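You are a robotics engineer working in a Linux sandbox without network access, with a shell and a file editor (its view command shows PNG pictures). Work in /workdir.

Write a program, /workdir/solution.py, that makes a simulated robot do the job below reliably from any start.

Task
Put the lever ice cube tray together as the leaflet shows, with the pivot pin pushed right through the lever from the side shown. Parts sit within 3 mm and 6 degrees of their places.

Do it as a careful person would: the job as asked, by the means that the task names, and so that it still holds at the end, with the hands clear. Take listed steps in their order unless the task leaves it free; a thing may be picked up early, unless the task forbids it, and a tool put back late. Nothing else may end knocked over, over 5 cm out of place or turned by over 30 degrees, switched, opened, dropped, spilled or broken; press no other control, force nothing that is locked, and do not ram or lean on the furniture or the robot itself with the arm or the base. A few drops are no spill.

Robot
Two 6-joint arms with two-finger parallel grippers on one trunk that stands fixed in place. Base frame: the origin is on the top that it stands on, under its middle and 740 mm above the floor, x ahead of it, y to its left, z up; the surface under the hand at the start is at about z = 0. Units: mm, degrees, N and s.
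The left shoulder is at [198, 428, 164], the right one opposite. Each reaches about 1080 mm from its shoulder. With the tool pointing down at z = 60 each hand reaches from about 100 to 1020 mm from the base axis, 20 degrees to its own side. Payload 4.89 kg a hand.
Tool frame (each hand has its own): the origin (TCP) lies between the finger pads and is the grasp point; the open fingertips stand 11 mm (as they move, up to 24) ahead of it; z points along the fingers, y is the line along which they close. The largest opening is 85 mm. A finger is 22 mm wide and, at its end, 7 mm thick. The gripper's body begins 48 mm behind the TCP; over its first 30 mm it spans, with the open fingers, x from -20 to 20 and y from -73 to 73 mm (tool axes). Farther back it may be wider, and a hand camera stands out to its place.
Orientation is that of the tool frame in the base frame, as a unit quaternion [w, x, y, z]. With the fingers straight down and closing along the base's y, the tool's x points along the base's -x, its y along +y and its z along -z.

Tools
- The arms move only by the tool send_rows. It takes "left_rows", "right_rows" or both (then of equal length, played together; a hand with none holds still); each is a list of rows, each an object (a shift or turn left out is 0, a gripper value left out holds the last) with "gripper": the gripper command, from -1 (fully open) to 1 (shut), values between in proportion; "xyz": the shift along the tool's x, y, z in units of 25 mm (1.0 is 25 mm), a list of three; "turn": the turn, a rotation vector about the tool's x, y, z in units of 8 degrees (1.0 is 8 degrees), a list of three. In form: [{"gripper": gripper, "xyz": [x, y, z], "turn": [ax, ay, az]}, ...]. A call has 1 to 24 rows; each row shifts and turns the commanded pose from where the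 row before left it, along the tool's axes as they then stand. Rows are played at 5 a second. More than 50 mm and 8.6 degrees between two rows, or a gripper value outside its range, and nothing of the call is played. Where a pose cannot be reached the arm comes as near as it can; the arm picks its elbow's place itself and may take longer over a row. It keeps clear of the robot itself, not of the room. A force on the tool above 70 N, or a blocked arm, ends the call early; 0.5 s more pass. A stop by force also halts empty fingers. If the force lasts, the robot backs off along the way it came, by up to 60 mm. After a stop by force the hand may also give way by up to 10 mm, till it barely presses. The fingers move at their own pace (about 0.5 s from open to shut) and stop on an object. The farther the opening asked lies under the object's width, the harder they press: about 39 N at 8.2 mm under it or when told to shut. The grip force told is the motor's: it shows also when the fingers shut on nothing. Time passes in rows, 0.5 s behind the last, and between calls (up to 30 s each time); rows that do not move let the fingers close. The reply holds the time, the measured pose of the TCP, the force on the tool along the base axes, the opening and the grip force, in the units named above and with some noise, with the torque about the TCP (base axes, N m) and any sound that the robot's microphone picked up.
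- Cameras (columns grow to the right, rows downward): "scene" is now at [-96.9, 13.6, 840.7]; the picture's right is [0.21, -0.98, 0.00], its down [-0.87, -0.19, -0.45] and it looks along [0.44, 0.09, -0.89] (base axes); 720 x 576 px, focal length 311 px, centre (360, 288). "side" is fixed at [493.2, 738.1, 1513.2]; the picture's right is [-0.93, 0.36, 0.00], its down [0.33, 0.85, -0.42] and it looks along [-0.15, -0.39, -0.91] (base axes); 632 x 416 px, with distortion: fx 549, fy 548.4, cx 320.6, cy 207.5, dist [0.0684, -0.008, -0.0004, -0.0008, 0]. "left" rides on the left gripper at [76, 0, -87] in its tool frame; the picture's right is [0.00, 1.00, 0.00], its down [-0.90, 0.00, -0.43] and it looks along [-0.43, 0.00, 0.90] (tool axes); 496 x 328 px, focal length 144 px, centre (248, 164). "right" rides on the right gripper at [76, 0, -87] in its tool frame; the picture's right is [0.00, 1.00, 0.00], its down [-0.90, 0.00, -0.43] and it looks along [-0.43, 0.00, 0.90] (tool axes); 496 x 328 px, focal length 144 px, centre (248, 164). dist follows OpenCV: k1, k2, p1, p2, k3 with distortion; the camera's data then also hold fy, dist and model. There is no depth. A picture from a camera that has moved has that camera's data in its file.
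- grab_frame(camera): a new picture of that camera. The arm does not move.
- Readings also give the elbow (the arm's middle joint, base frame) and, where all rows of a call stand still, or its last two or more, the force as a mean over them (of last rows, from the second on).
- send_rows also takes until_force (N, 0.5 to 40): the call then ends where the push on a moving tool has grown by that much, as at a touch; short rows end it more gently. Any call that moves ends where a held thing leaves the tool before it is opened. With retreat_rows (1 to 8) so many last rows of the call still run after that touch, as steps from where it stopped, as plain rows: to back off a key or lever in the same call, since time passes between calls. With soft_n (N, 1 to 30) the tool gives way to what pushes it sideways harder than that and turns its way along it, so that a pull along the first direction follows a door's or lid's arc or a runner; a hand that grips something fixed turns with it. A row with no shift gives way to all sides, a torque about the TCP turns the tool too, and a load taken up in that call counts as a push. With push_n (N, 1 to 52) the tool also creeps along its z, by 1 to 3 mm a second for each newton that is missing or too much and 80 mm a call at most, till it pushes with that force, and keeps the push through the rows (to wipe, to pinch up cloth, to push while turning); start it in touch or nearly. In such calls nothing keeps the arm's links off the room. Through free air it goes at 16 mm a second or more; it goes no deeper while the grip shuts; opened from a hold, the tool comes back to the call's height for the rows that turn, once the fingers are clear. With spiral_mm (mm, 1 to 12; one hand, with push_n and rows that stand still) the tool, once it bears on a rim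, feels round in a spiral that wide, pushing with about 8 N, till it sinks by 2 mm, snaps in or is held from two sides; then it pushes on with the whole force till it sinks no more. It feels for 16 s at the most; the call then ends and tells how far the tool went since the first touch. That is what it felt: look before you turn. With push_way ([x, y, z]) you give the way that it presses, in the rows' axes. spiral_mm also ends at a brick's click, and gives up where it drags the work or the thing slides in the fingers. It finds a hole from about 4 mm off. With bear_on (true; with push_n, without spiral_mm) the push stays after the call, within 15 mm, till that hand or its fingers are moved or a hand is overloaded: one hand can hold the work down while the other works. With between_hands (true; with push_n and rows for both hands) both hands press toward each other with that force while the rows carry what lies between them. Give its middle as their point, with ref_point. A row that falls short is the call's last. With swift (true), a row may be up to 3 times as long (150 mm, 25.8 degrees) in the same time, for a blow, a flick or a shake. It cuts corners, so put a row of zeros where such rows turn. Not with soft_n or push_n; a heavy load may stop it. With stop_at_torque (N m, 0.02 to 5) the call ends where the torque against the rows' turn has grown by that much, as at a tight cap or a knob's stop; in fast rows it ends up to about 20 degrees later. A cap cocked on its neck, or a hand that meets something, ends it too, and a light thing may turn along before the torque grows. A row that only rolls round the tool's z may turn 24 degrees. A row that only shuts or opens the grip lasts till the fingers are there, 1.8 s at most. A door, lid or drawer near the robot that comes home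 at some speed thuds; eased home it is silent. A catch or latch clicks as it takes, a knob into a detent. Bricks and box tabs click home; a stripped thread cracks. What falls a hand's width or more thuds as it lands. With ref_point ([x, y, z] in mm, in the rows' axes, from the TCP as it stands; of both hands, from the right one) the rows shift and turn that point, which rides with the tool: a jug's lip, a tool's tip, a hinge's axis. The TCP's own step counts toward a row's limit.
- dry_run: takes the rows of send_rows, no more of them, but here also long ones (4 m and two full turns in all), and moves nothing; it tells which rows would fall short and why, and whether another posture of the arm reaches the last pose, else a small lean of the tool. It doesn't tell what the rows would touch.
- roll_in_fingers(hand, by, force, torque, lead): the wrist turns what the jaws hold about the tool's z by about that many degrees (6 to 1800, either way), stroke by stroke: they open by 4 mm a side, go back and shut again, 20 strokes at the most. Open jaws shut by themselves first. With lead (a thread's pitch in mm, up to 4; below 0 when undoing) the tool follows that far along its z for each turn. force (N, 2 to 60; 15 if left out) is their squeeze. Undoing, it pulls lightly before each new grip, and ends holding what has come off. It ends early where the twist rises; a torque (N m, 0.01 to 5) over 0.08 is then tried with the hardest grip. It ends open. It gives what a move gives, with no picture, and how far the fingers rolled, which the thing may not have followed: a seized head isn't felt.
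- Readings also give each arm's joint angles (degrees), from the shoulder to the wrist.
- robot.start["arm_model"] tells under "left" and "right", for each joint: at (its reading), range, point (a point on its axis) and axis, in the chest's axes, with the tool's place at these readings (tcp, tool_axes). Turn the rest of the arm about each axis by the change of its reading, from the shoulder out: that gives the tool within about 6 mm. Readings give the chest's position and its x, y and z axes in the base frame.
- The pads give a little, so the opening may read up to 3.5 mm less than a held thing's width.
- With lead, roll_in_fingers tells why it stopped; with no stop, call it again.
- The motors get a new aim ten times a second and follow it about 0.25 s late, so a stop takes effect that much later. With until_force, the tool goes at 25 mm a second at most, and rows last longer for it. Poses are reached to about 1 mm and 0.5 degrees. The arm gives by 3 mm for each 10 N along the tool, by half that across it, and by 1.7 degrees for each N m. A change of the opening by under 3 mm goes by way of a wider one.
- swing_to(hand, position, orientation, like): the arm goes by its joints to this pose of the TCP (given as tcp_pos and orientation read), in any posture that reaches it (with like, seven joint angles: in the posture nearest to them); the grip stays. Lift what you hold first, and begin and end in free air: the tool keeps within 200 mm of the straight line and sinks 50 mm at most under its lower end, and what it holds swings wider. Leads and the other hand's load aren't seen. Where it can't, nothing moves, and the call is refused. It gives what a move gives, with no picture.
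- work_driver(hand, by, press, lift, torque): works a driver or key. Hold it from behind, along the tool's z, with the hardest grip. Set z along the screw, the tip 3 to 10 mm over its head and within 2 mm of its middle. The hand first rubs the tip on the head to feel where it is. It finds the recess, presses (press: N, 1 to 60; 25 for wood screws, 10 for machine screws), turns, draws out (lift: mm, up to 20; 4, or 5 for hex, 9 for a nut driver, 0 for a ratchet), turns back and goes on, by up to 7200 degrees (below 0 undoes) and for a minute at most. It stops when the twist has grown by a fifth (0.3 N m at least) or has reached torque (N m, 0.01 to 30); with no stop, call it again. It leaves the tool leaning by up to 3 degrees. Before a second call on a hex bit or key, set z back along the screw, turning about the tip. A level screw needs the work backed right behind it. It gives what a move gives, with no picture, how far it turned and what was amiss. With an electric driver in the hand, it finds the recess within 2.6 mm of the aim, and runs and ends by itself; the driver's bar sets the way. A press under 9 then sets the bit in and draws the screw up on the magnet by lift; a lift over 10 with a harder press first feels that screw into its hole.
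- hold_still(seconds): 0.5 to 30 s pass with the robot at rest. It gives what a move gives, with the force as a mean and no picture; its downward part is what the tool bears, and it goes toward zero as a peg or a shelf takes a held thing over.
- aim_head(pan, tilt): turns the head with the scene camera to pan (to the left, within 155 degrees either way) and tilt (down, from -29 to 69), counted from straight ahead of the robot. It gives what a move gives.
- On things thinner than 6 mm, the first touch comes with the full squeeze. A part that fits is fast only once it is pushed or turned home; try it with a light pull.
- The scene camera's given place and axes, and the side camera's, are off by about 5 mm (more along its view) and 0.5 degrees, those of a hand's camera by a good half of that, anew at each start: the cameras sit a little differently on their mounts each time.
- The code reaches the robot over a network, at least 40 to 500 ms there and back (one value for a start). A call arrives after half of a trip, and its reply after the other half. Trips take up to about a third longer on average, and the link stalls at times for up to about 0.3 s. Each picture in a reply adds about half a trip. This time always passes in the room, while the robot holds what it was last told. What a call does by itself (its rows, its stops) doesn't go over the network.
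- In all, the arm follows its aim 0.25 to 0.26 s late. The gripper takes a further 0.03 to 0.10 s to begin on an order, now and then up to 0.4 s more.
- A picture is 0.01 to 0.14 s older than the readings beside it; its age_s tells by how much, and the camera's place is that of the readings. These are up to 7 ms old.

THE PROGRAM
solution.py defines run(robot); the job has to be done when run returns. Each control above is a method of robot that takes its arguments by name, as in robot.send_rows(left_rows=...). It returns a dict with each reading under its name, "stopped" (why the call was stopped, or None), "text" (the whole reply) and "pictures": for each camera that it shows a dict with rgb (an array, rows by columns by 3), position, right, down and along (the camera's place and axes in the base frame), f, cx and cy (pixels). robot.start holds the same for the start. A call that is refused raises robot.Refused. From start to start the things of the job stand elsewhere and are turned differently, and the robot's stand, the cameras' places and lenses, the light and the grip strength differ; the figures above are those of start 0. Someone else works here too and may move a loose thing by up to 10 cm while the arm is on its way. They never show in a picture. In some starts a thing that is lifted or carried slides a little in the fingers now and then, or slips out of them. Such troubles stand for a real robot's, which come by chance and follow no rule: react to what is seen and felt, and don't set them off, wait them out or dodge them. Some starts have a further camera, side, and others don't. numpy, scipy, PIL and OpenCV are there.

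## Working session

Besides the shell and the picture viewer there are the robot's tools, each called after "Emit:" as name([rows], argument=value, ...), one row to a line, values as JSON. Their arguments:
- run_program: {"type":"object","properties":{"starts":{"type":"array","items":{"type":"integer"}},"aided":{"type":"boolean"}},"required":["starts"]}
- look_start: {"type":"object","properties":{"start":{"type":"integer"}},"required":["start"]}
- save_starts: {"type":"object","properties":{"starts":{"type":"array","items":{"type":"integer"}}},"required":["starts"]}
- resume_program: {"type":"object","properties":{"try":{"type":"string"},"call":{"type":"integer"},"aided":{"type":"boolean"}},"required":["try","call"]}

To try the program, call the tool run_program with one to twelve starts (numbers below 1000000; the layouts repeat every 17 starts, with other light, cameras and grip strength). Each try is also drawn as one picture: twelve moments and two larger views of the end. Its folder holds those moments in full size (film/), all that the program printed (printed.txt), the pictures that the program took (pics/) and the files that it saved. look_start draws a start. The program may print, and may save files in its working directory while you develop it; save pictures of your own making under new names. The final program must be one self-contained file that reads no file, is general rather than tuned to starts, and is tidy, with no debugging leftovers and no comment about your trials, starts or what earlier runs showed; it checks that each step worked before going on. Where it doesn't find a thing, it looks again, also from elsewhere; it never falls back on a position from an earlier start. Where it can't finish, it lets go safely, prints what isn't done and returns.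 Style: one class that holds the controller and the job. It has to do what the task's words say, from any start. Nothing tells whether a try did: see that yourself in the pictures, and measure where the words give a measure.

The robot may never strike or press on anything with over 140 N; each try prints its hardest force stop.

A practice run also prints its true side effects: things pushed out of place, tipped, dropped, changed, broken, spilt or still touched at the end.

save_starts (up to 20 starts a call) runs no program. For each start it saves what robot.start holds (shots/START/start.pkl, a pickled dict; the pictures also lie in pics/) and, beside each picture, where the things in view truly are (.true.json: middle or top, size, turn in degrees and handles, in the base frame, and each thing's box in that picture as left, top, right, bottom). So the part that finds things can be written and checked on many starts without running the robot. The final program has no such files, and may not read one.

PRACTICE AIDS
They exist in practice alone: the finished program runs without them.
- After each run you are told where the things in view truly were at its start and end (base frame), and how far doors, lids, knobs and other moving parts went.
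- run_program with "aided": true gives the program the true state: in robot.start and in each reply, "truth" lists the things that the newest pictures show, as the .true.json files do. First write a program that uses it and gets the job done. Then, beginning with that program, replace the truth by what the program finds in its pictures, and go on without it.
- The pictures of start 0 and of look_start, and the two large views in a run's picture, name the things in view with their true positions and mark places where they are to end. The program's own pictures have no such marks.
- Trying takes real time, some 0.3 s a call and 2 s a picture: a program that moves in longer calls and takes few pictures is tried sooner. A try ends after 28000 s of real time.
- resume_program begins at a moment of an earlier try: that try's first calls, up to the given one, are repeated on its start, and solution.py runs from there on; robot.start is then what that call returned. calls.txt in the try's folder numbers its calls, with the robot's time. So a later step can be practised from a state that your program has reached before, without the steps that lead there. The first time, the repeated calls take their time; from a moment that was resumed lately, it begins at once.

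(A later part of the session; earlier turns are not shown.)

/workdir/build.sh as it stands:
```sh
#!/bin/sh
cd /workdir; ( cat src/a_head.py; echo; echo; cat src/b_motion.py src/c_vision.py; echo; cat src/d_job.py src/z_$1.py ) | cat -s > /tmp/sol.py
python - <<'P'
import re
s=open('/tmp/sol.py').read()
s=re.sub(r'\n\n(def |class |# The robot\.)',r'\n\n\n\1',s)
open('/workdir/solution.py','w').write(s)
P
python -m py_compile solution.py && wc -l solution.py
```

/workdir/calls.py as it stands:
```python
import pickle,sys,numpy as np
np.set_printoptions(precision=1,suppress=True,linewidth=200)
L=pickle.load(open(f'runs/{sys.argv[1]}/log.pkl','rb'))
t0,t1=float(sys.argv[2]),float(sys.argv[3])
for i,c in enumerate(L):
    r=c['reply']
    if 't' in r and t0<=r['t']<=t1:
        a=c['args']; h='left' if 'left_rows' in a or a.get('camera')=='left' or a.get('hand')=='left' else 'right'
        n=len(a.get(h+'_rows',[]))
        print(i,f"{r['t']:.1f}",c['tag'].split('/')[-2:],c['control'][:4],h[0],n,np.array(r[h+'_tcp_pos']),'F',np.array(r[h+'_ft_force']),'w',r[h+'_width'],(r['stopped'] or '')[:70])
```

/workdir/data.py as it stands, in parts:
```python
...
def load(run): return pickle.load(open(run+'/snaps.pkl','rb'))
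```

View /workdir/v/a.png

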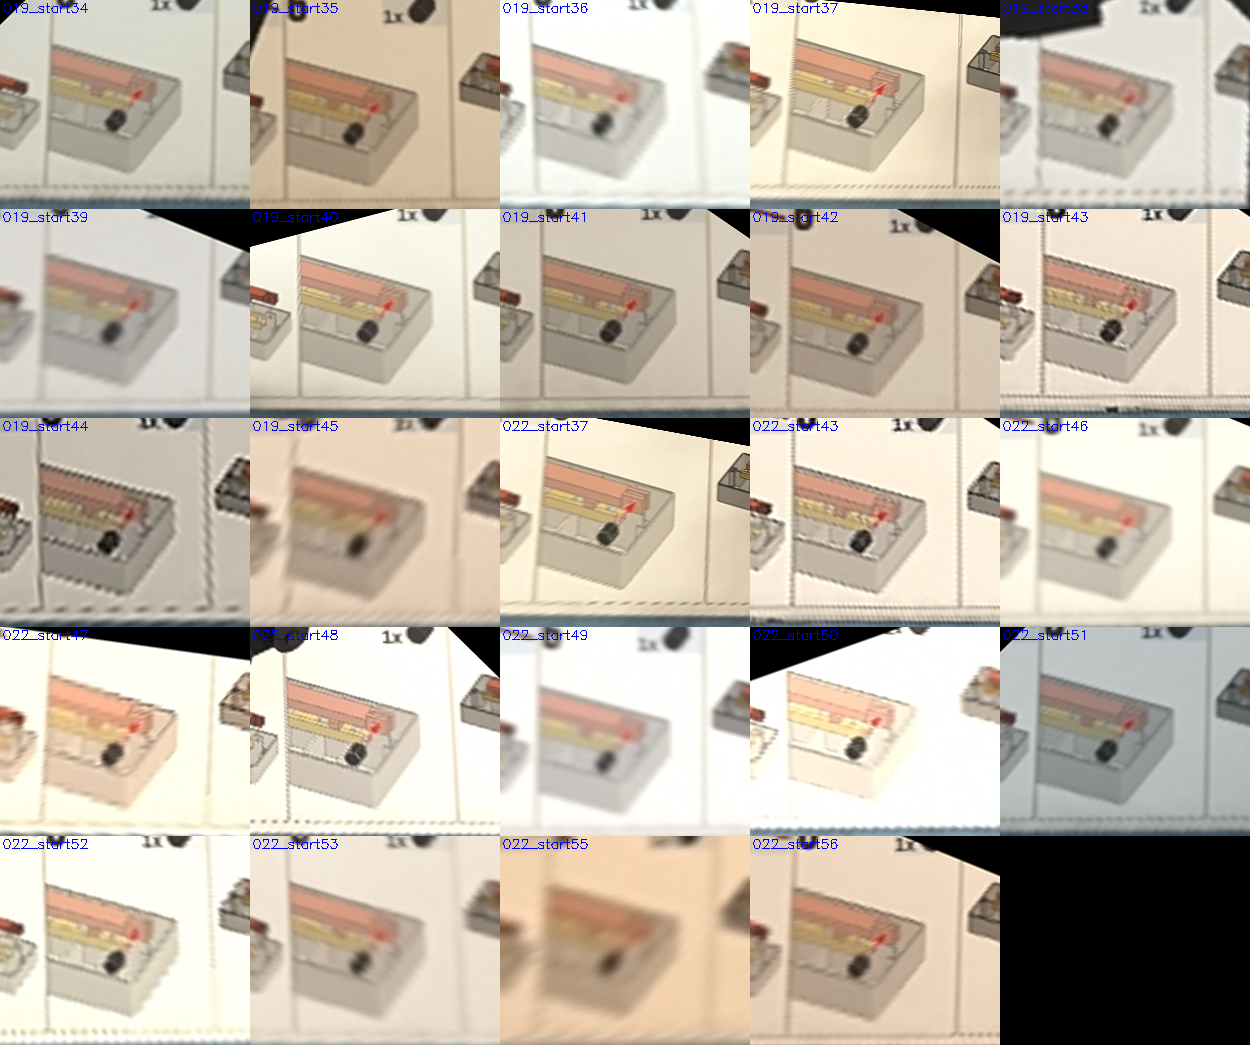

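```bash
cd /workdir && ./build.sh debug
```

```text
1463 solution.py
```

Emit:
run_program(starts=[49,51,66,70,69,64,57,58,59,60,61,62], aided=true)

```text
start 49: the program ran to its end; ended at 577 s after 360 calls; force stops 0; side effects: none; picture: runs/023_start49/film.png
truly, at the start (base frame, mm): ice cube pan middle [195.0, 63.0, 19.0], turned 9.0 degrees; slotted spine middle [384.0, -104.0, 36.0], turned -95.0 degrees; divider middle [365.0, 552.0, 29.0], turned -110.0 degrees; divider middle [351.0, 513.0, 29.0], turned -110.0 degrees; divider middle [336.0, 473.0, 29.0], turned -110.0 degrees; divider middle [322.0, 434.0, 29.0], turned -110.0 degrees; divider middle [308.0, 395.0, 29.0], turned -110.0 degrees; divider middle [293.0, 355.0, 29.0], turned -110.0 degrees; link rail middle [261.0, -131.0, 18.0], turned -73.0 degrees; lever middle [50.0, -151.0, 10.0], turned 37.0 degrees; pivot pin middle [364.0, 171.0, 7.0], turned -65.0 degrees; leaflet middle [574.0, 222.0, 133.0], turned -74.0 degrees; spine stand middle [384.0, -104.0, 8.0], turned -95.0 degrees; rail rest middle [261.0, -131.0, 6.0], turned -73.0 degrees
truly, at the end (base frame, mm): ice cube pan middle [196.0, 62.0, 19.0], turned 9.0 degrees; slotted spine middle [196.0, 62.0, 35.0], turned 9.0 degrees; divider middle [280.0, 75.0, 28.0], turned -171.0 degrees; divider middle [246.0, 70.0, 28.0], turned -171.0 degrees; divider middle [213.0, 64.0, 28.0], turned -171.0 degrees; divider middle [179.0, 59.0, 28.0], turned -171.0 degrees; divider middle [146.0, 54.0, 28.0], turned -171.0 degrees; divider middle [112.0, 49.0, 28.0], turned 9.0 degrees; link rail middle [197.0, 62.0, 42.0], turned 9.0 degrees; lever middle [211.0, 65.0, 57.0], turned 9.0 degrees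; pivot pin middle [304.0, 75.0, 58.0], turned 10.0 degrees
['The tray is assembled.\n']

start 51: the program ran to its end; ended at 589 s after 333 calls; force stops 0; side effects: none; picture: runs/023_start51/film.png
truly, at the start (base frame, mm): ice cube pan middle [280.0, 109.0, 19.0], turned 66.0 degrees; slotted spine middle [504.0, -207.0, 36.0], turned -117.0 degrees; divider middle [311.0, 530.0, 29.0], turned -59.0 degrees; divider middle [332.0, 494.0, 29.0], turned -59.0 degrees; divider middle [354.0, 458.0, 29.0], turned -59.0 degrees; divider middle [375.0, 422.0, 29.0], turned -59.0 degrees; divider middle [397.0, 386.0, 29.0], turned -59.0 degrees; divider middle [418.0, 350.0, 29.0], turned -59.0 degrees; link rail middle [282.0, -216.0, 18.0], turned -97.0 degrees; lever middle [143.0, -196.0, 10.0], turned 136.0 degrees; pivot pin middle [444.0, -24.0, 7.0], turned -107.0 degrees; leaflet middle [603.0, 229.0, 133.0], turned -93.0 degrees; spine stand middle [504.0, -207.0, 8.0], turned -117.0 degrees; rail rest middle [282.0, -216.0, 6.0], turned -97.0 degrees
truly, at the end (base frame, mm): ice cube pan middle [280.0, 107.0, 19.0], turned 66.0 degrees; slotted spine middle [280.0, 106.0, 35.0], turned -114.0 degrees; divider middle [245.0, 29.0, 28.0], turned -114.0 degrees; divider middle [259.0, 60.0, 28.0], turned -114.0 degrees; divider middle [273.0, 91.0, 28.0], turned -114.0 degrees; divider middle [287.0, 122.0, 28.0], turned -114.0 degrees; divider middle [301.0, 153.0, 28.0], turned -114.0 degrees; divider middle [314.0, 184.0, 28.0], turned -114.0 degrees; link rail middle [279.0, 106.0, 42.0], turned -114.0 degrees; lever middle [273.0, 92.0, 57.0], turned -113.0 degrees; pivot pin middle [232.0, 10.0, 57.0], turned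 -114.0 degrees
['The tray is assembled.\n']

start 66: the program ran to its end; ended at 661 s after 356 calls; force stops 0; side effects: none; picture: runs/023_start66/film.png
truly, at the start (base frame, mm): ice cube pan middle [195.0, 63.0, 19.0], turned 9.0 degrees; slotted spine middle [384.0, -104.0, 36.0], turned -95.0 degrees; divider middle [365.0, 553.0, 29.0], turned -110.0 degrees; divider middle [351.0, 513.0, 29.0], turned -110.0 degrees; divider middle [336.0, 474.0, 29.0], turned -110.0 degrees; divider middle [322.0, 434.0, 29.0], turned -110.0 degrees; divider middle [308.0, 395.0, 29.0], turned -110.0 degrees; divider middle [293.0, 355.0, 29.0], turned -110.0 degrees; link rail middle [261.0, -131.0, 18.0], turned -73.0 degrees; lever middle [50.0, -151.0, 10.0], turned 37.0 degrees; pivot pin middle [364.0, 171.0, 7.0], turned -65.0 degrees; leaflet middle [574.0, 223.0, 133.0], turned -74.0 degrees; spine stand middle [384.0, -104.0, 8.0], turned -95.0 degrees; rail rest middle [261.0, -131.0, 6.0], turned -73.0 degrees
truly, at the end (base frame, mm): ice cube pan middle [194.0, 61.0, 19.0], turned 9.0 degrees; slotted spine middle [194.0, 61.0, 35.0], turned 9.0 degrees; divider middle [278.0, 74.0, 28.0], turned -171.0 degrees; divider middle [245.0, 69.0, 28.0], turned -171.0 degrees; divider middle [211.0, 63.0, 28.0], turned -171.0 degrees; divider middle [177.0, 58.0, 28.0], turned -171.0 degrees; divider middle [144.0, 52.0, 28.0], turned -171.0 degrees; divider middle [110.0, 47.0, 28.0], turned 9.0 degrees; link rail middle [194.0, 61.0, 42.0], turned 10.0 degrees; lever middle [210.0, 64.0, 57.0], turned 10.0 degrees; pivot pin middle [301.0, 75.0, 58.0], turned 10.0 degrees
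['The tray is assembled.\n']

start 70: the program ran to its end; ended at 569 s after 343 calls; force stops 0; side effects: none; picture: runs/023_start70/film.png
truly, at the start (base frame, mm): ice cube pan middle [218.0, -10.0, 19.0], turned 6.0 degrees; slotted spine middle [442.0, -345.0, 36.0], turned -91.0 degrees; divider middle [283.0, 439.0, 29.0], turned -88.0 degrees; divider middle [284.0, 397.0, 29.0], turned -88.0 degrees; divider middle [285.0, 355.0, 29.0], turned -88.0 degrees; divider middle [287.0, 313.0, 29.0], turned -88.0 degrees; divider middle [288.0, 271.0, 29.0], turned -88.0 degrees; divider middle [289.0, 229.0, 29.0], turned -88.0 degrees; link rail middle [350.0, -306.0, 18.0], turned -97.0 degrees; lever middle [106.0, -209.0, 10.0], turned -149.0 degrees; pivot pin middle [442.0, -25.0, 7.0], turned -73.0 degrees; leaflet middle [652.0, -95.0, 133.0], turned -75.0 degrees; spine stand middle [442.0, -345.0, 8.0], turned -91.0 degrees; rail rest middle [350.0, -306.0, 6.0], turned -97.0 degrees; divider stand middle [286.0, 334.0, 9.0], turned -88.0 degrees
truly, at the end (base frame, mm): ice cube pan middle [220.0, -8.0, 19.0], turned 6.0 degrees; slotted spine middle [220.0, -7.0, 35.0], turned 6.0 degrees; divider middle [305.0, 0.0, 28.0], turned -175.0 degrees; divider middle [271.0, -3.0, 28.0], turned -175.0 degrees; divider middle [237.0, -6.0, 28.0], turned -174.0 degrees; divider middle [203.0, -10.0, 28.0], turned -175.0 degrees; divider middle [169.0, -13.0, 28.0], turned -175.0 degrees; divider middle [135.0, -16.0, 28.0], turned -174.0 degrees; link rail middle [220.0, -9.0, 42.0], turned 6.0 degrees; lever middle [235.0, -6.0, 57.0], turned 7.0 degrees; pivot pin middle [327.0, -2.0, 58.0], turned 5.0 degrees
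['The tray is assembled.\n']

start 69: the program ran to its end; ended at 714 s after 389 calls; force stops 0; side effects: none; picture: runs/023_start69/film.png
truly, at the start (base frame, mm): ice cube pan middle [231.0, 40.0, 19.0], turned -49.0 degrees; slotted spine middle [435.0, -297.0, 36.0], turned -77.0 degrees; divider middle [282.0, 437.0, 29.0], turned -118.0 degrees; divider middle [263.0, 400.0, 29.0], turned -118.0 degrees; divider middle [243.0, 363.0, 29.0], turned -118.0 degrees; divider middle [224.0, 326.0, 29.0], turned -118.0 degrees; divider middle [204.0, 288.0, 29.0], turned -118.0 degrees; divider middle [185.0, 251.0, 29.0], turned -118.0 degrees; link rail middle [301.0, -212.0, 18.0], turned -77.0 degrees; lever middle [144.0, -189.0, 10.0], turned 134.0 degrees; pivot pin middle [451.0, 12.0, 7.0], turned -77.0 degrees; leaflet middle [595.0, -62.0, 133.0], turned -90.0 degrees; rail rest middle [301.0, -212.0, 6.0], turned -77.0 degrees
truly, at the end (base frame, mm): ice cube pan middle [230.0, 39.0, 19.0], turned -49.0 degrees; slotted spine middle [230.0, 39.0, 35.0], turned 131.0 degrees; divider middle [174.0, 103.0, 28.0], turned 131.0 degrees; divider middle [197.0, 77.0, 28.0], turned 131.0 degrees; divider middle [219.0, 52.0, 28.0], turned 131.0 degrees; divider middle [241.0, 26.0, 28.0], turned 131.0 degrees; divider middle [264.0, 0.0, 28.0], turned 131.0 degrees; divider middle [286.0, -25.0, 28.0], turned 131.0 degrees; link rail middle [230.0, 39.0, 42.0], turned -49.0 degrees; lever middle [219.0, 51.0, 57.0], turned 132.0 degrees; pivot pin middle [163.0, 123.0, 58.0], turned 131.0 degrees
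['The tray is assembled.\n']

start 64: the program ran to its end; ended at 676 s after 378 calls; force stops 0; side effects: none; picture: runs/023_start64/film.png
truly, at the start (base frame, mm): ice cube pan middle [253.0, -10.0, 19.0], turned 60.0 degrees; slotted spine middle [455.0, -297.0, 36.0], turned -89.0 degrees; divider middle [226.0, 437.0, 29.0], turned -65.0 degrees; divider middle [244.0, 399.0, 29.0], turned -65.0 degrees; divider middle [263.0, 361.0, 29.0], turned -65.0 degrees; divider middle [281.0, 323.0, 29.0], turned -65.0 degrees; divider middle [299.0, 285.0, 29.0], turned -65.0 degrees; divider middle [317.0, 247.0, 29.0], turned -65.0 degrees; link rail middle [383.0, -278.0, 18.0], turned -96.0 degrees; lever middle [163.0, -261.0, 10.0], turned -21.0 degrees; pivot pin middle [447.0, -91.0, 7.0], turned -62.0 degrees; leaflet middle [651.0, -7.0, 133.0], turned -104.0 degrees; spine stand middle [455.0, -297.0, 8.0], turned -89.0 degrees; rail rest middle [383.0, -278.0, 6.0], turned -96.0 degrees; divider stand middle [272.0, 342.0, 9.0], turned -65.0 degrees
truly, at the end (base frame, mm): ice cube pan middle [249.0, -8.0, 19.0], turned 60.0 degrees; slotted spine middle [249.0, -9.0, 35.0], turned -120.0 degrees; divider middle [206.0, -82.0, 28.0], turned -120.0 degrees; divider middle [223.0, -52.0, 28.0], turned 60.0 degrees; divider middle [240.0, -23.0, 28.0], turned -120.0 degrees; divider middle [257.0, 7.0, 28.0], turned -120.0 degrees; divider middle [274.0, 36.0, 28.0], turned -120.0 degrees; divider middle [291.0, 66.0, 28.0], turned -119.0 degrees; link rail middle [249.0, -8.0, 42.0], turned -120.0 degrees; lever middle [240.0, -22.0, 57.0], turned -119.0 degrees; pivot pin middle [191.0, -99.0, 58.0], turned -121.0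 degrees
['The tray is assembled.\n']

start 57: the program ran to its end; ended at 548 s after 374 calls; force stops 0; side effects: none; picture: runs/023_start57/film.png
truly, at the start (base frame, mm): ice cube pan middle [275.0, 28.0, 19.0], turned 177.0 degrees; slotted spine middle [378.0, -330.0, 36.0], turned -81.0 degrees; divider middle [252.0, 399.0, 29.0], turned -59.0 degrees; divider middle [273.0, 363.0, 29.0], turned -59.0 degrees; divider middle [295.0, 327.0, 29.0], turned -59.0 degrees; divider middle [316.0, 291.0, 29.0], turned -59.0 degrees; divider middle [338.0, 255.0, 29.0], turned -59.0 degrees; divider middle [359.0, 219.0, 29.0], turned -59.0 degrees; link rail middle [279.0, -217.0, 18.0], turned -88.0 degrees; lever middle [72.0, -253.0, 10.0], turned -161.0 degrees; pivot pin middle [368.0, -77.0, 7.0], turned -54.0 degrees; leaflet middle [558.0, -58.0, 133.0], turned -80.0 degrees; divider stand middle [306.0, 309.0, 9.0], turned -59.0 degrees; rail rest middle [279.0, -217.0, 6.0], turned -88.0 degrees; spine stand middle [378.0, -330.0, 8.0], turned -81.0 degrees
truly, at the end (base frame, mm): ice cube pan middle [273.0, 28.0, 19.0], turned 177.0 degrees; slotted spine middle [273.0, 29.0, 35.0], turned -3.0 degrees; divider middle [358.0, 24.0, 28.0], turned 177.0 degrees; divider middle [324.0, 25.0, 28.0], turned 177.0 degrees; divider middle [290.0, 27.0, 28.0], turned 177.0 degrees; divider middle [256.0, 29.0, 28.0], turned 177.0 degrees; divider middle [222.0, 31.0, 28.0], turned 177.0 degrees; divider middle [188.0, 33.0, 28.0], turned 177.0 degrees; link rail middle [273.0, 29.0, 42.0], turned -3.0 degrees; lever middle [289.0, 27.0, 57.0], turned -2.0 degrees; pivot pin middle [381.0, 19.0, 58.0], turned -4.0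 degrees
['The tray is assembled.\n']

start 58: the program ran to its end; ended at 537 s after 370 calls; force stops 0; side effects: none; picture: runs/023_start58/film.png
truly, at the start (base frame, mm): ice cube pan middle [336.0, 40.0, 19.0], turned -13.0 degrees; slotted spine middle [366.0, -236.0, 36.0], turned -119.0 degrees; divider middle [288.0, 421.0, 29.0], turned -118.0 degrees; divider middle [269.0, 384.0, 29.0], turned -118.0 degrees; divider middle [249.0, 346.0, 29.0], turned -118.0 degrees; divider middle [230.0, 309.0, 29.0], turned -118.0 degrees; divider middle [210.0, 272.0, 29.0], turned -118.0 degrees; divider middle [191.0, 235.0, 29.0], turned -118.0 degrees; link rail middle [259.0, -309.0, 18.0], turned -87.0 degrees; lever middle [112.0, -233.0, 10.0], turned 40.0 degrees; pivot pin middle [338.0, -87.0, 7.0], turned -97.0 degrees; leaflet middle [645.0, 59.0, 133.0], turned -76.0 degrees; divider stand middle [239.0, 328.0, 9.0], turned -118.0 degrees; spine stand middle [366.0, -236.0, 8.0], turned -119.0 degrees
truly, at the end (base frame, mm): ice cube pan middle [337.0, 43.0, 19.0], turned -12.0 degrees; slotted spine middle [336.0, 44.0, 35.0], turned -12.0 degrees; divider middle [419.0, 25.0, 28.0], turned 168.0 degrees; divider middle [386.0, 32.0, 28.0], turned 168.0 degrees; divider middle [353.0, 39.0, 28.0], turned 168.0 degrees; divider middle [320.0, 46.0, 28.0], turned 168.0 degrees; divider middle [287.0, 54.0, 28.0], turned 168.0 degrees; divider middle [253.0, 61.0, 28.0], turned 168.0 degrees; link rail middle [336.0, 42.0, 42.0], turned -12.0 degrees; lever middle [352.0, 40.0, 57.0], turned -12.0 degrees; pivot pin middle [441.0, 18.0, 58.0], turned -13.0 degrees
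['The tray is assembled.\n']

start 59: the program ran to its end; ended at 559 s after 354 calls; force stops 0; side effects: none; picture: runs/023_start59/film.png
truly, at the start (base frame, mm): ice cube pan middle [267.0, -46.0, 19.0], turned -93.0 degrees; slotted spine middle [489.0, -332.0, 36.0], turned -113.0 degrees; divider middle [449.0, 394.0, 29.0], turned -110.0 degrees; divider middle [435.0, 355.0, 29.0], turned -110.0 degrees; divider middle [421.0, 315.0, 29.0], turned -110.0 degrees; divider middle [407.0, 276.0, 29.0], turned -110.0 degrees; divider middle [392.0, 236.0, 29.0], turned -110.0 degrees; divider middle [378.0, 197.0, 29.0], turned -110.0 degrees; link rail middle [381.0, -249.0, 18.0], turned -85.0 degrees; lever middle [226.0, -288.0, 10.0], turned 18.0 degrees; pivot pin middle [394.0, -71.0, 7.0], turned -66.0 degrees; leaflet middle [682.0, -76.0, 133.0], turned -82.0 degrees; divider stand middle [414.0, 296.0, 9.0], turned -110.0 degrees; rail rest middle [381.0, -249.0, 6.0], turned -85.0 degrees; spine stand middle [489.0, -332.0, 8.0], turned -113.0 degrees
truly, at the end (base frame, mm): ice cube pan middle [264.0, -48.0, 19.0], turned -93.0 degrees; slotted spine middle [265.0, -48.0, 35.0], turned -93.0 degrees; divider middle [260.0, -133.0, 28.0], turned -93.0 degrees; divider middle [262.0, -99.0, 28.0], turned -93.0 degrees; divider middle [264.0, -65.0, 28.0], turned -93.0 degrees; divider middle [265.0, -31.0, 28.0], turned -93.0 degrees; divider middle [267.0, 3.0, 28.0], turned -93.0 degrees; divider middle [269.0, 37.0, 28.0], turned -93.0 degrees; link rail middle [264.0, -47.0, 42.0], turned -93.0 degrees; lever middle [264.0, -63.0, 57.0], turned -92.0 degrees; pivot pin middle [255.0, -155.0, 58.0],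 turned -93.0 degrees
['The tray is assembled.\n']

start 60: the program ran to its end; ended at 557 s after 348 calls; force stops 0; side effects: none; picture: runs/023_start60/film.png
truly, at the start (base frame, mm): ice cube pan middle [185.0, 119.0, 19.0], turned 71.0 degrees; slotted spine middle [424.0, -206.0, 36.0], turned -98.0 degrees; divider middle [433.0, 450.0, 29.0], turned -113.0 degrees; divider middle [417.0, 411.0, 29.0], turned -113.0 degrees; divider middle [400.0, 372.0, 29.0], turned -113.0 degrees; divider middle [384.0, 334.0, 29.0], turned -113.0 degrees; divider middle [367.0, 295.0, 29.0], turned -113.0 degrees; divider middle [350.0, 257.0, 29.0], turned -113.0 degrees; link rail middle [339.0, -102.0, 18.0], turned -82.0 degrees; lever middle [164.0, -235.0, 10.0], turned -104.0 degrees; pivot pin middle [384.0, 84.0, 7.0], turned -83.0 degrees; leaflet middle [648.0, 89.0, 133.0], turned -83.0 degrees; rail rest middle [339.0, -102.0, 6.0], turned -82.0 degrees; divider stand middle [392.0, 353.0, 9.0], turned -113.0 degrees; spine stand middle [424.0, -206.0, 8.0], turned -98.0 degrees
truly, at the end (base frame, mm): ice cube pan middle [185.0, 120.0, 19.0], turned 72.0 degrees; slotted spine middle [185.0, 120.0, 35.0], turned 72.0 degrees; divider middle [212.0, 201.0, 28.0], turned -109.0 degrees; divider middle [201.0, 169.0, 28.0], turned -108.0 degrees; divider middle [191.0, 136.0, 28.0], turned -108.0 degrees; divider middle [180.0, 104.0, 28.0], turned -108.0 degrees; divider middle [169.0, 72.0, 28.0], turned -109.0 degrees; divider middle [159.0, 39.0, 28.0], turned -108.0 degrees; link rail middle [185.0, 121.0, 42.0], turned -108.0 degrees; lever middle [191.0, 135.0, 57.0], turned 73.0 degrees; pivot pin middle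 [223.0, 221.0, 58.0], turned 71.0 degrees
['The tray is assembled.\n']

start 61: the program ran to its end; ended at 548 s after 360 calls; force stops 0; side effects: none; picture: runs/023_start61/film.png
truly, at the start (base frame, mm): ice cube pan middle [171.0, 146.0, 19.0], turned -174.0 degrees; slotted spine middle [404.0, -266.0, 36.0], turned -65.0 degrees; divider middle [390.0, 505.0, 29.0], turned -119.0 degrees; divider middle [370.0, 468.0, 29.0], turned -119.0 degrees; divider middle [349.0, 431.0, 29.0], turned -119.0 degrees; divider middle [329.0, 395.0, 29.0], turned -119.0 degrees; divider middle [308.0, 358.0, 29.0], turned -119.0 degrees; divider middle [288.0, 321.0, 29.0], turned -119.0 degrees; link rail middle [240.0, -194.0, 18.0], turned -72.0 degrees; lever middle [120.0, -164.0, 10.0], turned -94.0 degrees; pivot pin middle [391.0, -25.0, 7.0], turned -93.0 degrees; leaflet middle [653.0, 151.0, 133.0], turned -107.0 degrees; spine stand middle [404.0, -266.0, 8.0], turned -65.0 degrees; rail rest middle [240.0, -194.0, 6.0], turned -72.0 degrees
truly, at the end (base frame, mm): ice cube pan middle [171.0, 144.0, 19.0], turned -174.0 degrees; slotted spine middle [171.0, 145.0, 35.0], turned 6.0 degrees; divider middle [255.0, 154.0, 28.0], turned -173.0 degrees; divider middle [221.0, 150.0, 28.0], turned -173.0 degrees; divider middle [187.0, 146.0, 28.0], turned -173.0 degrees; divider middle [154.0, 142.0, 28.0], turned -173.0 degrees; divider middle [120.0, 139.0, 28.0], turned -173.0 degrees; divider middle [86.0, 135.0, 28.0], turned -174.0 degrees; link rail middle [171.0, 144.0, 42.0], turned 6.0 degrees; lever middle [187.0, 145.0, 57.0], turned 8.0 degrees; pivot pin middle [279.0, 153.0, 58.0], turned 6.0 degrees
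['The tray is assembled.\n']

start 62: the program ran to its end; ended at 1541 s after 924 calls; force stops 0; side effects: none; picture: runs/023_start62/film.png
truly, at the start (base frame, mm): ice cube pan middle [196.0, -126.0, 19.0], turned -72.0 degrees; slotted spine middle [486.0, -425.0, 36.0], turned -94.0 degrees; divider middle [452.0, 298.0, 29.0], turned -119.0 degrees; divider middle [432.0, 261.0, 29.0], turned -119.0 degrees; divider middle [412.0, 224.0, 29.0], turned -119.0 degrees; divider middle [391.0, 188.0, 29.0], turned -119.0 degrees; divider middle [371.0, 151.0, 29.0], turned -119.0 degrees; divider middle [351.0, 114.0, 29.0], turned -119.0 degrees; link rail middle [384.0, -355.0, 18.0], turned -101.0 degrees; lever middle [260.0, -394.0, 10.0], turned -74.0 degrees; pivot pin middle [457.0, -126.0, 7.0], turned -89.0 degrees; leaflet middle [670.0, -233.0, 133.0], turned -103.0 degrees; divider stand middle [402.0, 206.0, 9.0], turned -119.0 degrees; spine stand middle [486.0, -425.0, 8.0], turned -94.0 degrees; rail rest middle [384.0, -355.0, 6.0], turned -101.0 degrees
truly, at the end (base frame, mm): ice cube pan middle [195.0, -126.0, 19.0], turned -73.0 degrees; slotted spine middle [195.0, -126.0, 35.0], turned 107.0 degrees; divider middle [169.0, -45.0, 28.0], turned 107.0 degrees; divider middle [179.0, -77.0, 28.0], turned 107.0 degrees; divider middle [190.0, -110.0, 28.0], turned 107.0 degrees; divider middle [200.0, -142.0, 28.0], turned 107.0 degrees; divider middle [210.0, -175.0, 28.0], turned -73.0 degrees; divider middle [220.0, -207.0, 28.0], turned -73.0 degrees; link rail middle [195.0, -125.0, 42.0], turned -72.0 degrees; lever middle [182.0, -423.0, 10.0], turned -84.0 degrees; pivot pin middle [457.0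, -126.0, 7.0], turned -89.0 degrees
["Not done: lever, pivot pin (the lever doesn't go into its place).\n"]
```

```bash
cd /workdir; grep END runs/023_*/log.txt | cut -c1-200; awk '/seated rail/{f=1} f' runs/023_start62/log.txt | grep -v "align pan" | cut -c1-170 | head -120
```

```text
runs/023_start49/log.txt: 577  END [('spine', [0.0, 0.0, 16.0], 0, 2), ('rail', [1.0, -0.2, 23.0], 0, 0), ('lever', [15.3, 0.6, 38.0], 0, 0), ('pin', [108.7, -4.0, 39.0], 1, 95)]
runs/023_start51/log.txt: 588  END [('spine', [0.9, 0.4, 16.0], 0, 2), ('rail', [1.3, -0.5, 23.0], 0, 0), ('lever', [16.6, -0.1, 38.0], 1, 0), ('pin', [108.2, -3.4, 38.0], 0, 95)]
runs/023_start57/log.txt: 548  END [('spine', [-0.1, 1.0, 16.0], 0, 1), ('rail', [-0.1, 1.0, 23.0], 0, 0), ('lever', [16.0, -0.0, 38.0], 1, 0), ('pin', [108.3, -2.4, 39.0], -1, 95)]
runs/023_start58/log.txt: 537  END [('spine', [-1.2, 0.8, 16.0], 0, 2), ('rail', [-0.8, -1.2, 23.0], 0, 0), ('lever', [15.3, 0.3, 38.0], 0, 0), ('pin', [106.9, -1.9, 39.0], -1, 96)]
runs/023_start59/log.txt: 558  END [('spine', [-0.0, 1.0, 16.0], 0, 1), ('rail', [-1.0, -0.0, 23.0], 0, 0), ('lever', [15.0, 0.7, 38.0], 1, 0), ('pin', [107.3, -4.0, 39.0], 0, 95)]
runs/023_start60/log.txt: 556  END [('spine', [0.0, 0.0, 16.0], 0, 1), ('rail', [0.9, 0.3, 23.0], 0, 0), ('lever', [16.1, -1.0, 38.0], 1, 0), ('pin', [107.8, -4.3, 39.0], -1, 95)]
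runs/023_start61/log.txt: 548  END [('spine', [0.1, 1.0, 16.0], 0, 1), ('rail', [0.0, 0.0, 23.0], 0, 0), ('lever', [16.0, -0.8, 38.0], 2, 0), ('pin', [108.3, -3.0, 39.0], 0, 95)]
runs/023_start62/log.txt:1541  END [('spine', [0.0, 0.0, 16.0], 0, 0), ('rail', [1.0, -0.3, 23.0], 1, 0), ('lever', [-279.9, 100.2, -9.0], -11, 0), ('pin', [-77.4, -250.3, -12.0], -16, 90)]
runs/023_start64/log.txt: 676  END [('spine', [0.9, 0.5, 16.0], 0, 1), ('rail', [0.0, 0.0, 23.0], 0, 0), ('lever', [16.6, -0.7, 38.0], 1, 0), ('pin', [107.8, -4.0, 39.0], -1, 95)]
runs/023_start66/log.txt: 661  END [('spine', [0.0, 0.0, 16.0], 0, 1), ('rail', [0.0, 0.0, 23.0], 1, 0), ('lever', [16.3, 0.4, 38.0], 1, 0), ('pin', [107.9, -3.5, 39.0], 1, 95)]
runs/023_start69/log.txt: 714  END [('spine', [0.0, 0.0, 16.0], 0, 1), ('rail', [0.0, 0.0, 23.0], 0, 0), ('lever', [16.3, 0.4, 38.0], 1, 0), ('pin', [107.4, -4.5, 39.0], 0, 95)]
runs/023_start70/log.txt: 568  END [('spine', [0.1, 1.0, 16.0], 0, 2), ('rail', [-0.1, -1.0, 23.0], 0, 0), ('lever', [15.1, 0.6, 38.0], 1, 0), ('pin', [107.1, -3.9, 39.0], -1, 95)]
 441  seated rail True
 452    align lever 0.65 err [ 0.4 -1.3  0. ] 0.1 tilt 0 #33
 452   go FAIL right [ 268.4 -427.6   59. ] -74
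 452   go FAIL right [ 268.4 -427.6   99. ] -74
 465   pick right lever False grip [38.5  0.  27.8] x [-0.9  0.   0.5] w 46.2
 468    align lever 0.52 err [ 0.6 -0.4  0. ] -0.6 tilt 0 #34
 468     go FAIL right [ 185.  -458.7  102.3] -85
 474    align lever 0.54 err [0.1 0.2 0. ] -0.6 tilt 0 #35
 474   go FAIL right [ 190.3 -508.1   59. ] -85
 474   go FAIL right [ 190.3 -508.1   99. ] -85
 474   go FAIL right [ 190.3 -508.1   59. ] -85
 474   go FAIL right [ 190.3 -508.1   99. ] -85
 483     go FAIL left [ 178.9 -388.1  102.4] 95
 483     go FAIL left [ 258.3 -415.9  102.4] 5
 483     go FAIL left [ 106.1 -430.3  102.4] -175
 483     go FAIL left [ 185.5 -458.2  102.4] -85
 483     go FAIL left [ 178.9 -388.1  152.4] 95
 483     go FAIL left [ 258.3 -415.9  152.4] 5
 483     go FAIL left [ 106.1 -430.3  152.4] -175
 483     go FAIL left [ 185.5 -458.2  152.4] -85
 483     go FAIL left [ 187.5 -447.4  152.4] 95
 483     go FAIL left [ 266.9 -475.3  152.4] 5
 483     go FAIL left [ 114.7 -489.7  152.4] -175
 483     go FAIL left [ 194.1 -517.5  152.4] -85
 483     go FAIL left [ 178.9 -388.1  222.4] 95
 483     go FAIL left [ 258.3 -415.9  222.4] 5
 483     go FAIL left [ 106.1 -430.3  222.4] -175
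 483     go FAIL left [ 185.5 -458.2  222.4] -85
 483     go FAIL left [ 196.1 -506.8  222.4] 95
 483     go FAIL left [ 275.5 -534.6  222.4] 5
 483     go FAIL left [ 123.4 -549.1  222.4] -175
 483     go FAIL left [ 202.7 -576.9  222.4] -85
 483   locate lever None
 483      go FAIL right [ 185.5 -458.2  102.4] -85
 487     align lever 0.46 err [0.2 0.5 0. ] -0.8 tilt 0 #36
 487   lay_aside right lever False [ 182.5 -423.2    0. ]
 512      go FAIL left [ 179.3 -388.1  102.4] 95
 512      go FAIL left [ 258.6 -416.2  102.4] 5
 512      go FAIL left [ 106.4 -430.1  102.4] -175
 512      go FAIL left [ 185.7 -458.2  102.4] -85
 512      go FAIL left [ 179.3 -388.1  152.4] 95
 512      go FAIL left [ 258.6 -416.2  152.4] 5
 512      go FAIL left [ 106.4 -430.1  152.4] -175
 512      go FAIL left [ 185.7 -458.2  152.4] -85
 512      go FAIL left [ 187.9 -447.5  152.4] 95
 512      go FAIL left [ 267.2 -475.6  152.4] 5
 512      go FAIL left [ 115.  -489.5  152.4] -175
 512      go FAIL left [ 194.3 -517.6  152.4] -85
 512      go FAIL left [ 179.3 -388.1  222.4] 95
 512      go FAIL left [ 258.6 -416.2  222.4] 5
 512      go FAIL left [ 106.4 -430.1  222.4] -175
 512      go FAIL left [ 185.7 -458.2  222.4] -85
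 512      go FAIL left [ 196.6 -506.9  222.4] 95
 512      go FAIL left [ 275.8 -535.   222.4] 5
 512      go FAIL left [ 123.7 -548.8  222.4] -175
 512      go FAIL left [ 202.9 -577.   222.4] -85
 512    locate lever None
 512   lay_aside left lever False [ 182.5 -423.2    0. ]
 537    search lever 0.57 err [-0.9  0.9  0. ] 178.7 tilt 0
 537   seek ['lever']
 537     go FAIL right [ 106.6 -428.2  102.4] -175
 537     go FAIL right [ 179.9 -386.9  102.4] 95
 537     go FAIL right [ 185.6 -457.1  102.4] -85
 545    align lever 0.49 err [0.2 0.  0. ] -0.6 tilt 0 #41
 545   go FAIL right [ 190.1 -508.2   59. ] -85
 545   go FAIL right [ 190.1 -508.2   99. ] -85
 545   go FAIL right [ 190.1 -508.2   59. ] -85
 545   go FAIL right [ 190.1 -508.2   99. ] -85
 554     go FAIL left [ 178.7 -388.2  102.4] 95
 554     go FAIL left [ 258.1 -416.   102.4] 5
 554     go FAIL left [ 106.  -430.4  102.4] -175
 554     go FAIL left [ 185.4 -458.2  102.4] -85
 554     go FAIL left [ 178.7 -388.2  152.4] 95
 554     go FAIL left [ 258.1 -416.   152.4] 5
 554     go FAIL left [ 106.  -430.4  152.4] -175
 554     go FAIL left [ 185.4 -458.2  152.4] -85
 554     go FAIL left [ 187.3 -447.5  152.4] 95
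 554     go FAIL left [ 266.7 -475.4  152.4] 5
 554     go FAIL left [ 114.6 -489.8  152.4] -175
 554     go FAIL left [ 194.  -517.6  152.4] -85
 554     go FAIL left [ 178.7 -388.2  222.4] 95
 554     go FAIL left [ 258.1 -416.   222.4] 5
 554     go FAIL left [ 106.  -430.4  222.4] -175
 554     go FAIL left [ 185.4 -458.2  222.4] -85
 554     go FAIL left [ 195.9 -506.9  222.4] 95
 554     go FAIL left [ 275.3 -534.8  222.4] 5
 554     go FAIL left [ 123.2 -549.2  222.4] -175
 554     go FAIL left [ 202.6 -577.   222.4] -85
 554   locate lever None
 554      go FAIL right [ 185.4 -458.2  102.4] -85
 558     align lever 0.49 err [0.3 0.4 0. ] -0.8 tilt 0 #42
 558   lay_aside right lever False [ 182.5 -423.3    0. ]
 583      go FAIL left [ 179.3 -388.2  102.4] 95
 583      go FAIL left [ 258.6 -416.4  102.4] 5
 583      go FAIL left [ 106.4 -430.2  102.4] -175
 583      go FAIL left [ 185.7 -458.3  102.4] -85
 583      go FAIL left [ 179.3 -388.2  152.4] 95
 583      go FAIL left [ 258.6 -416.4  152.4] 5
 583      go FAIL left [ 106.4 -430.2  152.4] -175
 583      go FAIL left [ 185.7 -458.3  152.4] -85
 583      go FAIL left [ 187.9 -447.6  152.4] 95
 583      go FAIL left [ 267.2 -475.7  152.4] 5
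 583      go FAIL left [ 115.  -489.6  152.4] -175
 583      go FAIL left [ 194.3 -517.7  152.4] -85
 583      go FAIL left [ 179.3 -388.2  222.4] 95
 583      go FAIL left [ 258.6 -416.4  222.4] 5
 583      go FAIL left [ 106.4 -430.2  222.4] -175
 583      go FAIL left [ 185.7 -458.3  222.4] -85
 583      go FAIL left [ 196.5 -507.   222.4] 95
 583      go FAIL left [ 275.8 -535.1  222.4] 5
 583      go FAIL left [ 123.6 -548.9  222.4] -175
 583      go FAIL left [ 202.9 -577.1  222.4] -85
 583    locate lever None
 583   lay_aside left lever False [ 182.5 -423.3    0. ]
 608    search lever 0.58 err [-0.5  0.3  0. ] 178.4 tilt 0
 608   seek ['lever']
 608     go FAIL right [ 106.1 -428.3  102.4] -176
 608     go FAIL right [ 179.6 -387.4  102.4] 94
 608     go FAIL right [ 184.9 -457.6  102.4] -86
 616    align lever 0.51 err [ 0.2 -0.1  0. ] -0.3 tilt 0 #47
```

View /workdir/runs/023_start62/film.png

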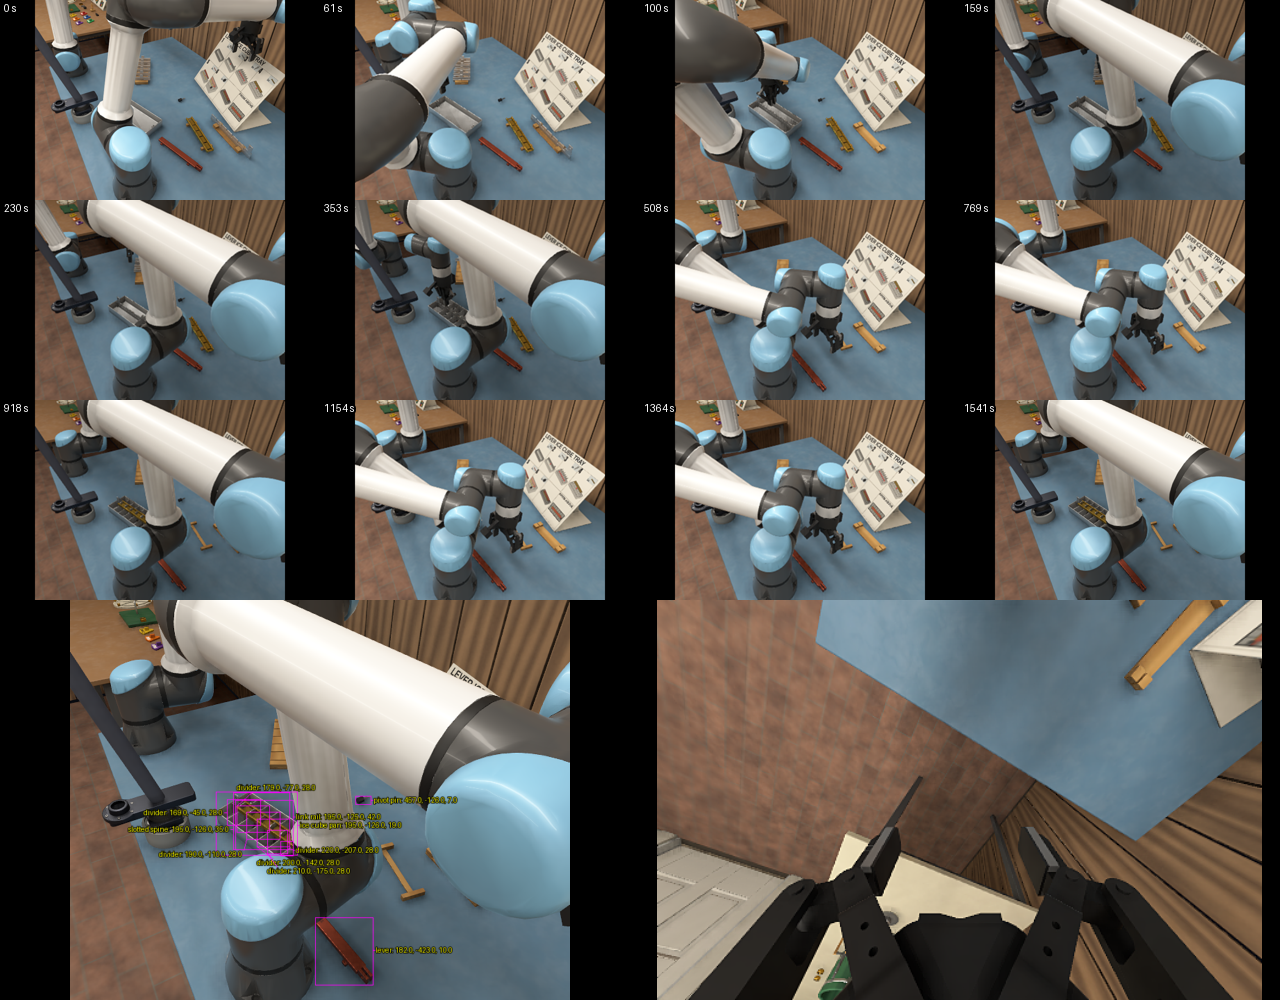

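```bash
cd /workdir && cat > moved.py <<'EOF'
import pickle,glob,numpy as np,sys
np.set_printoptions(precision=0,suppress=True)
n=0
for f in sorted(glob.glob('runs/*/log.pkl')):
    if f[5:8]<'010': continue
    try: L=pickle.load(open(f,'rb'))
    except Exception: continue
    n+=1; last={}; touched=set()
    for c in L:
        r=c['reply']
        for t in r.get('truth') or []:
            k=t['name']
            if k=='divider': continue
            p=np.array(t['centre'])
            if k in last and k not in touched:
                d=np.linalg.norm(p-last[k][0])
                if d>12:
                    touched.add(k)
                    if abs(p[2]-last[k][0][2])<3: print(f[5:16],r['t'],k,last[k][0],'->',p,round(d),round(t['yaw']-last[k][1]),c['tag'][-30:])
            last[k]=p,t['yaw']
print(n)
EOF
python3 moved.py
```

```text
013_start30 377.9 lever [ 167. -259.   10.] -> [ 124. -342.   10.] 93 -3 lever lift
019_start43 412.3 lever [ 164. -235.   10.] -> [ 103. -266.   10.] 68 -3 take/go
022_start46 514.5 lever [  -8. -258.   10.] -> [ -25. -176.   10.] 84 9 take/go
023_start61 434.0 lever [ 120. -164.   10.] -> [ 128. -100.    9.] 65 -1 take/go
023_start62 461.0 lever [ 260. -394.   10.] -> [ 182. -423.   10.] 83 -10 take/pick
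94
```

```bash
cd /workdir && cat mkexp.py exp_pin.py | head -70; python3 calls.py 023_start62 450 476; grep -n "" runs/023_start62/calls.txt | awk -F'[ :]+' 'NR>255 && NR<300' | cut -c1-120
```

```text
"""mkexp.py RUN snap body.py : builds solution.py that restores the job's state at a snap and runs an experiment."""
import pickle,sys,base64,subprocess,numpy as np
run,k,body=sys.argv[1],int(sys.argv[2]),sys.argv[3]
S=pickle.load(open(f'runs/{run}/snaps.pkl','rb')); s=S[k]
st=pickle.load(open(f"shots/{int(run.split('start')[1])%17}/start.pkl",'rb'))
L=pickle.load(open(f'runs/{run}/log.pkl','rb'))
mount={x['hand']:x['mount'].tolist() for x in S[:k+1]}
d=dict(known={a:b.tolist() for a,b in s['known'].items()},mount=mount,hand=s['hand'],load=s['load'] and (s['load'][0],s['load'][1].tolist()),arm_model=st['arm_model'])
subprocess.run(['./build.sh','final'])
src=open('solution.py').read().rsplit('def run(robot):',1)[0]
src+=f'''
def restore(robot):
    D={d!r}
    robot.start.setdefault('arm_model',D['arm_model'])
    job=TrayJob(robot)
    job.known={{a:np.array(b) for a,b in D['known'].items()}}; job.mount.update({{a:np.array(b) for a,b in D['mount'].items()}})
    job.calibrated=set(D['mount']); job.perch={{}}
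    np.set_printoptions(precision=1,suppress=True,linewidth=200)
    return job,D
'''+open(body).read()
open('solution.py','w').write(src)
print([l for l in open(f'runs/{run}/calls.txt') if f"{s['t']:.1f}" in l or f"{s['t']:.2f}" in l], s['t'], s['tag'])

def run(robot):
    job,D=restore(robot); hand=D['hand']
    job.contents['pan']=set(ABOVE_RIM[n] for n in ('spine','divider','rail','lever')); job.tray_height=66; job.contents['divider stand']=set()
    plan=SimpleNamespace(hand=hand,name='pin',grip=np.array(D['load'][1]),seat=frame(PIVOT_X+0.5,-7,50.5,90),origin=job.known['pin'],**HANDLING['pin']._asdict())
    job.load[hand]=plan
    def truth(n): return [t for t in job.state['truth'] if t['name']==n][0]
    def rel(n): return (np.array(truth(n)['centre'])-truth('ice cube pan')['centre'])@job.known['pan'][:3,:3]
    job.locate_pan(hand,heading(job.tool(hand)))
    for across,height in TRIALS:
        if not job.approach(plan,frame(-32,across)): print('no approach'); return
        def at(depth): return job.known['pan']@plan.seat@frame(depth,across,height)@plan.grip
        job.shift(hand,at(-30),5,until_force=6); job.settle(hand,at(-30))
        p0=np.array(truth('slotted spine')['centre']); y0=truth('ice cube pan')['yaw']; lev=rel('lever'); pin0=rel('pivot pin')
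        out=[];err=None
        for depth in (-21,-18,-15,-12,-9,-6,-3,0):
            job.shift(hand,at(depth),1.5,until_force=6)
            e=(inverse(job.known['pan']@plan.seat)@job.tool(hand)@inverse(plan.grip))[:3,3]
            if err is None: err=e[1:]
            lag=rel('pivot pin')[1]-(pin0[1]+30+depth)
            out.append(f"{lag:.0f}/{job.state[hand+'_ft_force'][2]:.0f}")
            if lag<-3.2: break
        print(across,height,'act',err,'lev',lev[:2],truth('slotted spine')['tilt'],'pin',pin0[[0,2]],truth('pivot pin')['tilt'],'OK ' if depth==0 and lag>-3.2 else f'X{depth}',*out,flush=True)
        job.shift(hand,at(-34),3); job.rise(hand,40)
TRIALS=[(a,h) for h in (-1.2,-2.2,-3.2) for a in (0,1.3,-1.3,2.4,-2.4)]+[(0,-4.2),(0,-1.2)]
222 450.8 ['inspect', 'go'] send r 24 [ 275.2 -415.5  101.2] F [0.1 1.1 0. ] w 84.7 
223 451.9 ['inspect', 'go'] send r 2 [ 270.2 -424.5  101.3] F [ 0.5 -0.4 -0.3] w 84.7 
225 457.6 ['take', 'go'] send r 6 [ 269.2 -431.6   58.1] F [0.3 0.  0.4] w 46.1 
226 459.0 ['take', 'settle'] send r 4 [ 268.9 -431.3   59.6] F [ 0.1 -0.4 -0.5] w 46.1 
227 461.0 ['take', 'pick'] send r 7 [ 270.  -431.7   27.8] F [ 0.8 -0.9 -0.3] w 46.1 
228 462.3 ['take', 'pick'] send r 1 [ 270.  -431.6   27.8] F [-0.2  0.1  0.3] w 0.0 
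229 463.5 ['take', 'pick'] send r 1 [ 270.  -431.6   27.7] F [-0.3  0.4  0.5] w 46.2 
230 465.0 ['take', 'pick'] send r 4 [ 269.6 -432.    60. ] F [-0.2 -0.4  0.6] w 46.2 
231 467.8 ['inspect', 'go'] send r 6 [ 269.3 -427.8  102.1] F [-0.3 -0.4  0. ] w 84.6 
233 473.5 ['inspect', 'go'] send r 16 [ 257.2 -415.8  103.4] F [-0.2  0.   0.1] w 84.6 
256:256 398.9 s dry_run
257:257 404.3 s send_rows
258:258 406.4 s send_rows
259:259 406.6 s dry_run
260:260 411.2 s send_rows
261:261 411.4 s grab_frame
262:262 412.0 s dry_run
263:263 413.3 s send_rows
264:264 414.5 s send_rows
265:265 416.8 s send_rows
266:266 417.8 s send_rows
267:267 419.4 s send_rows
268:268 419.7 s dry_run
269:269 423.1 s send_rows
270:270 423.2 s grab_frame
271:271 423.7 s dry_run
272:272 425.2 s send_rows
273:273 426.4 s send_rows
274:274 427.6 s send_rows
275:275 430.5 s send_rows
276:276 431.5 s send_rows
277:277 433.1 s send_rows
278:278 433.3 s dry_run
279:279 434.4 s send_rows
280:280 435.6 s send_rows
281:281 437.0 s send_rows
282:282 440.0 s send_rows
283:283 441.4 s send_rows
284:284 445.4 s dry_run
285:285 450.8 s send_rows
286:286 451.9 s send_rows
287:287 452.0 s grab_frame
288:288 453.4 s dry_run
289:289 453.7 s dry_run
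290:290 453.9 s dry_run
291:291 454.6 s dry_run
292:292 454.8 s dry_run
293:293 454.9 s dry_run
294:294 455.1 s dry_run
295:295 455.4 s dry_run
296:296 455.7 s dry_run
297:297 457.6 s send_rows
298:298 459.0 s send_rows
299:299 461.0 s send_rows
```

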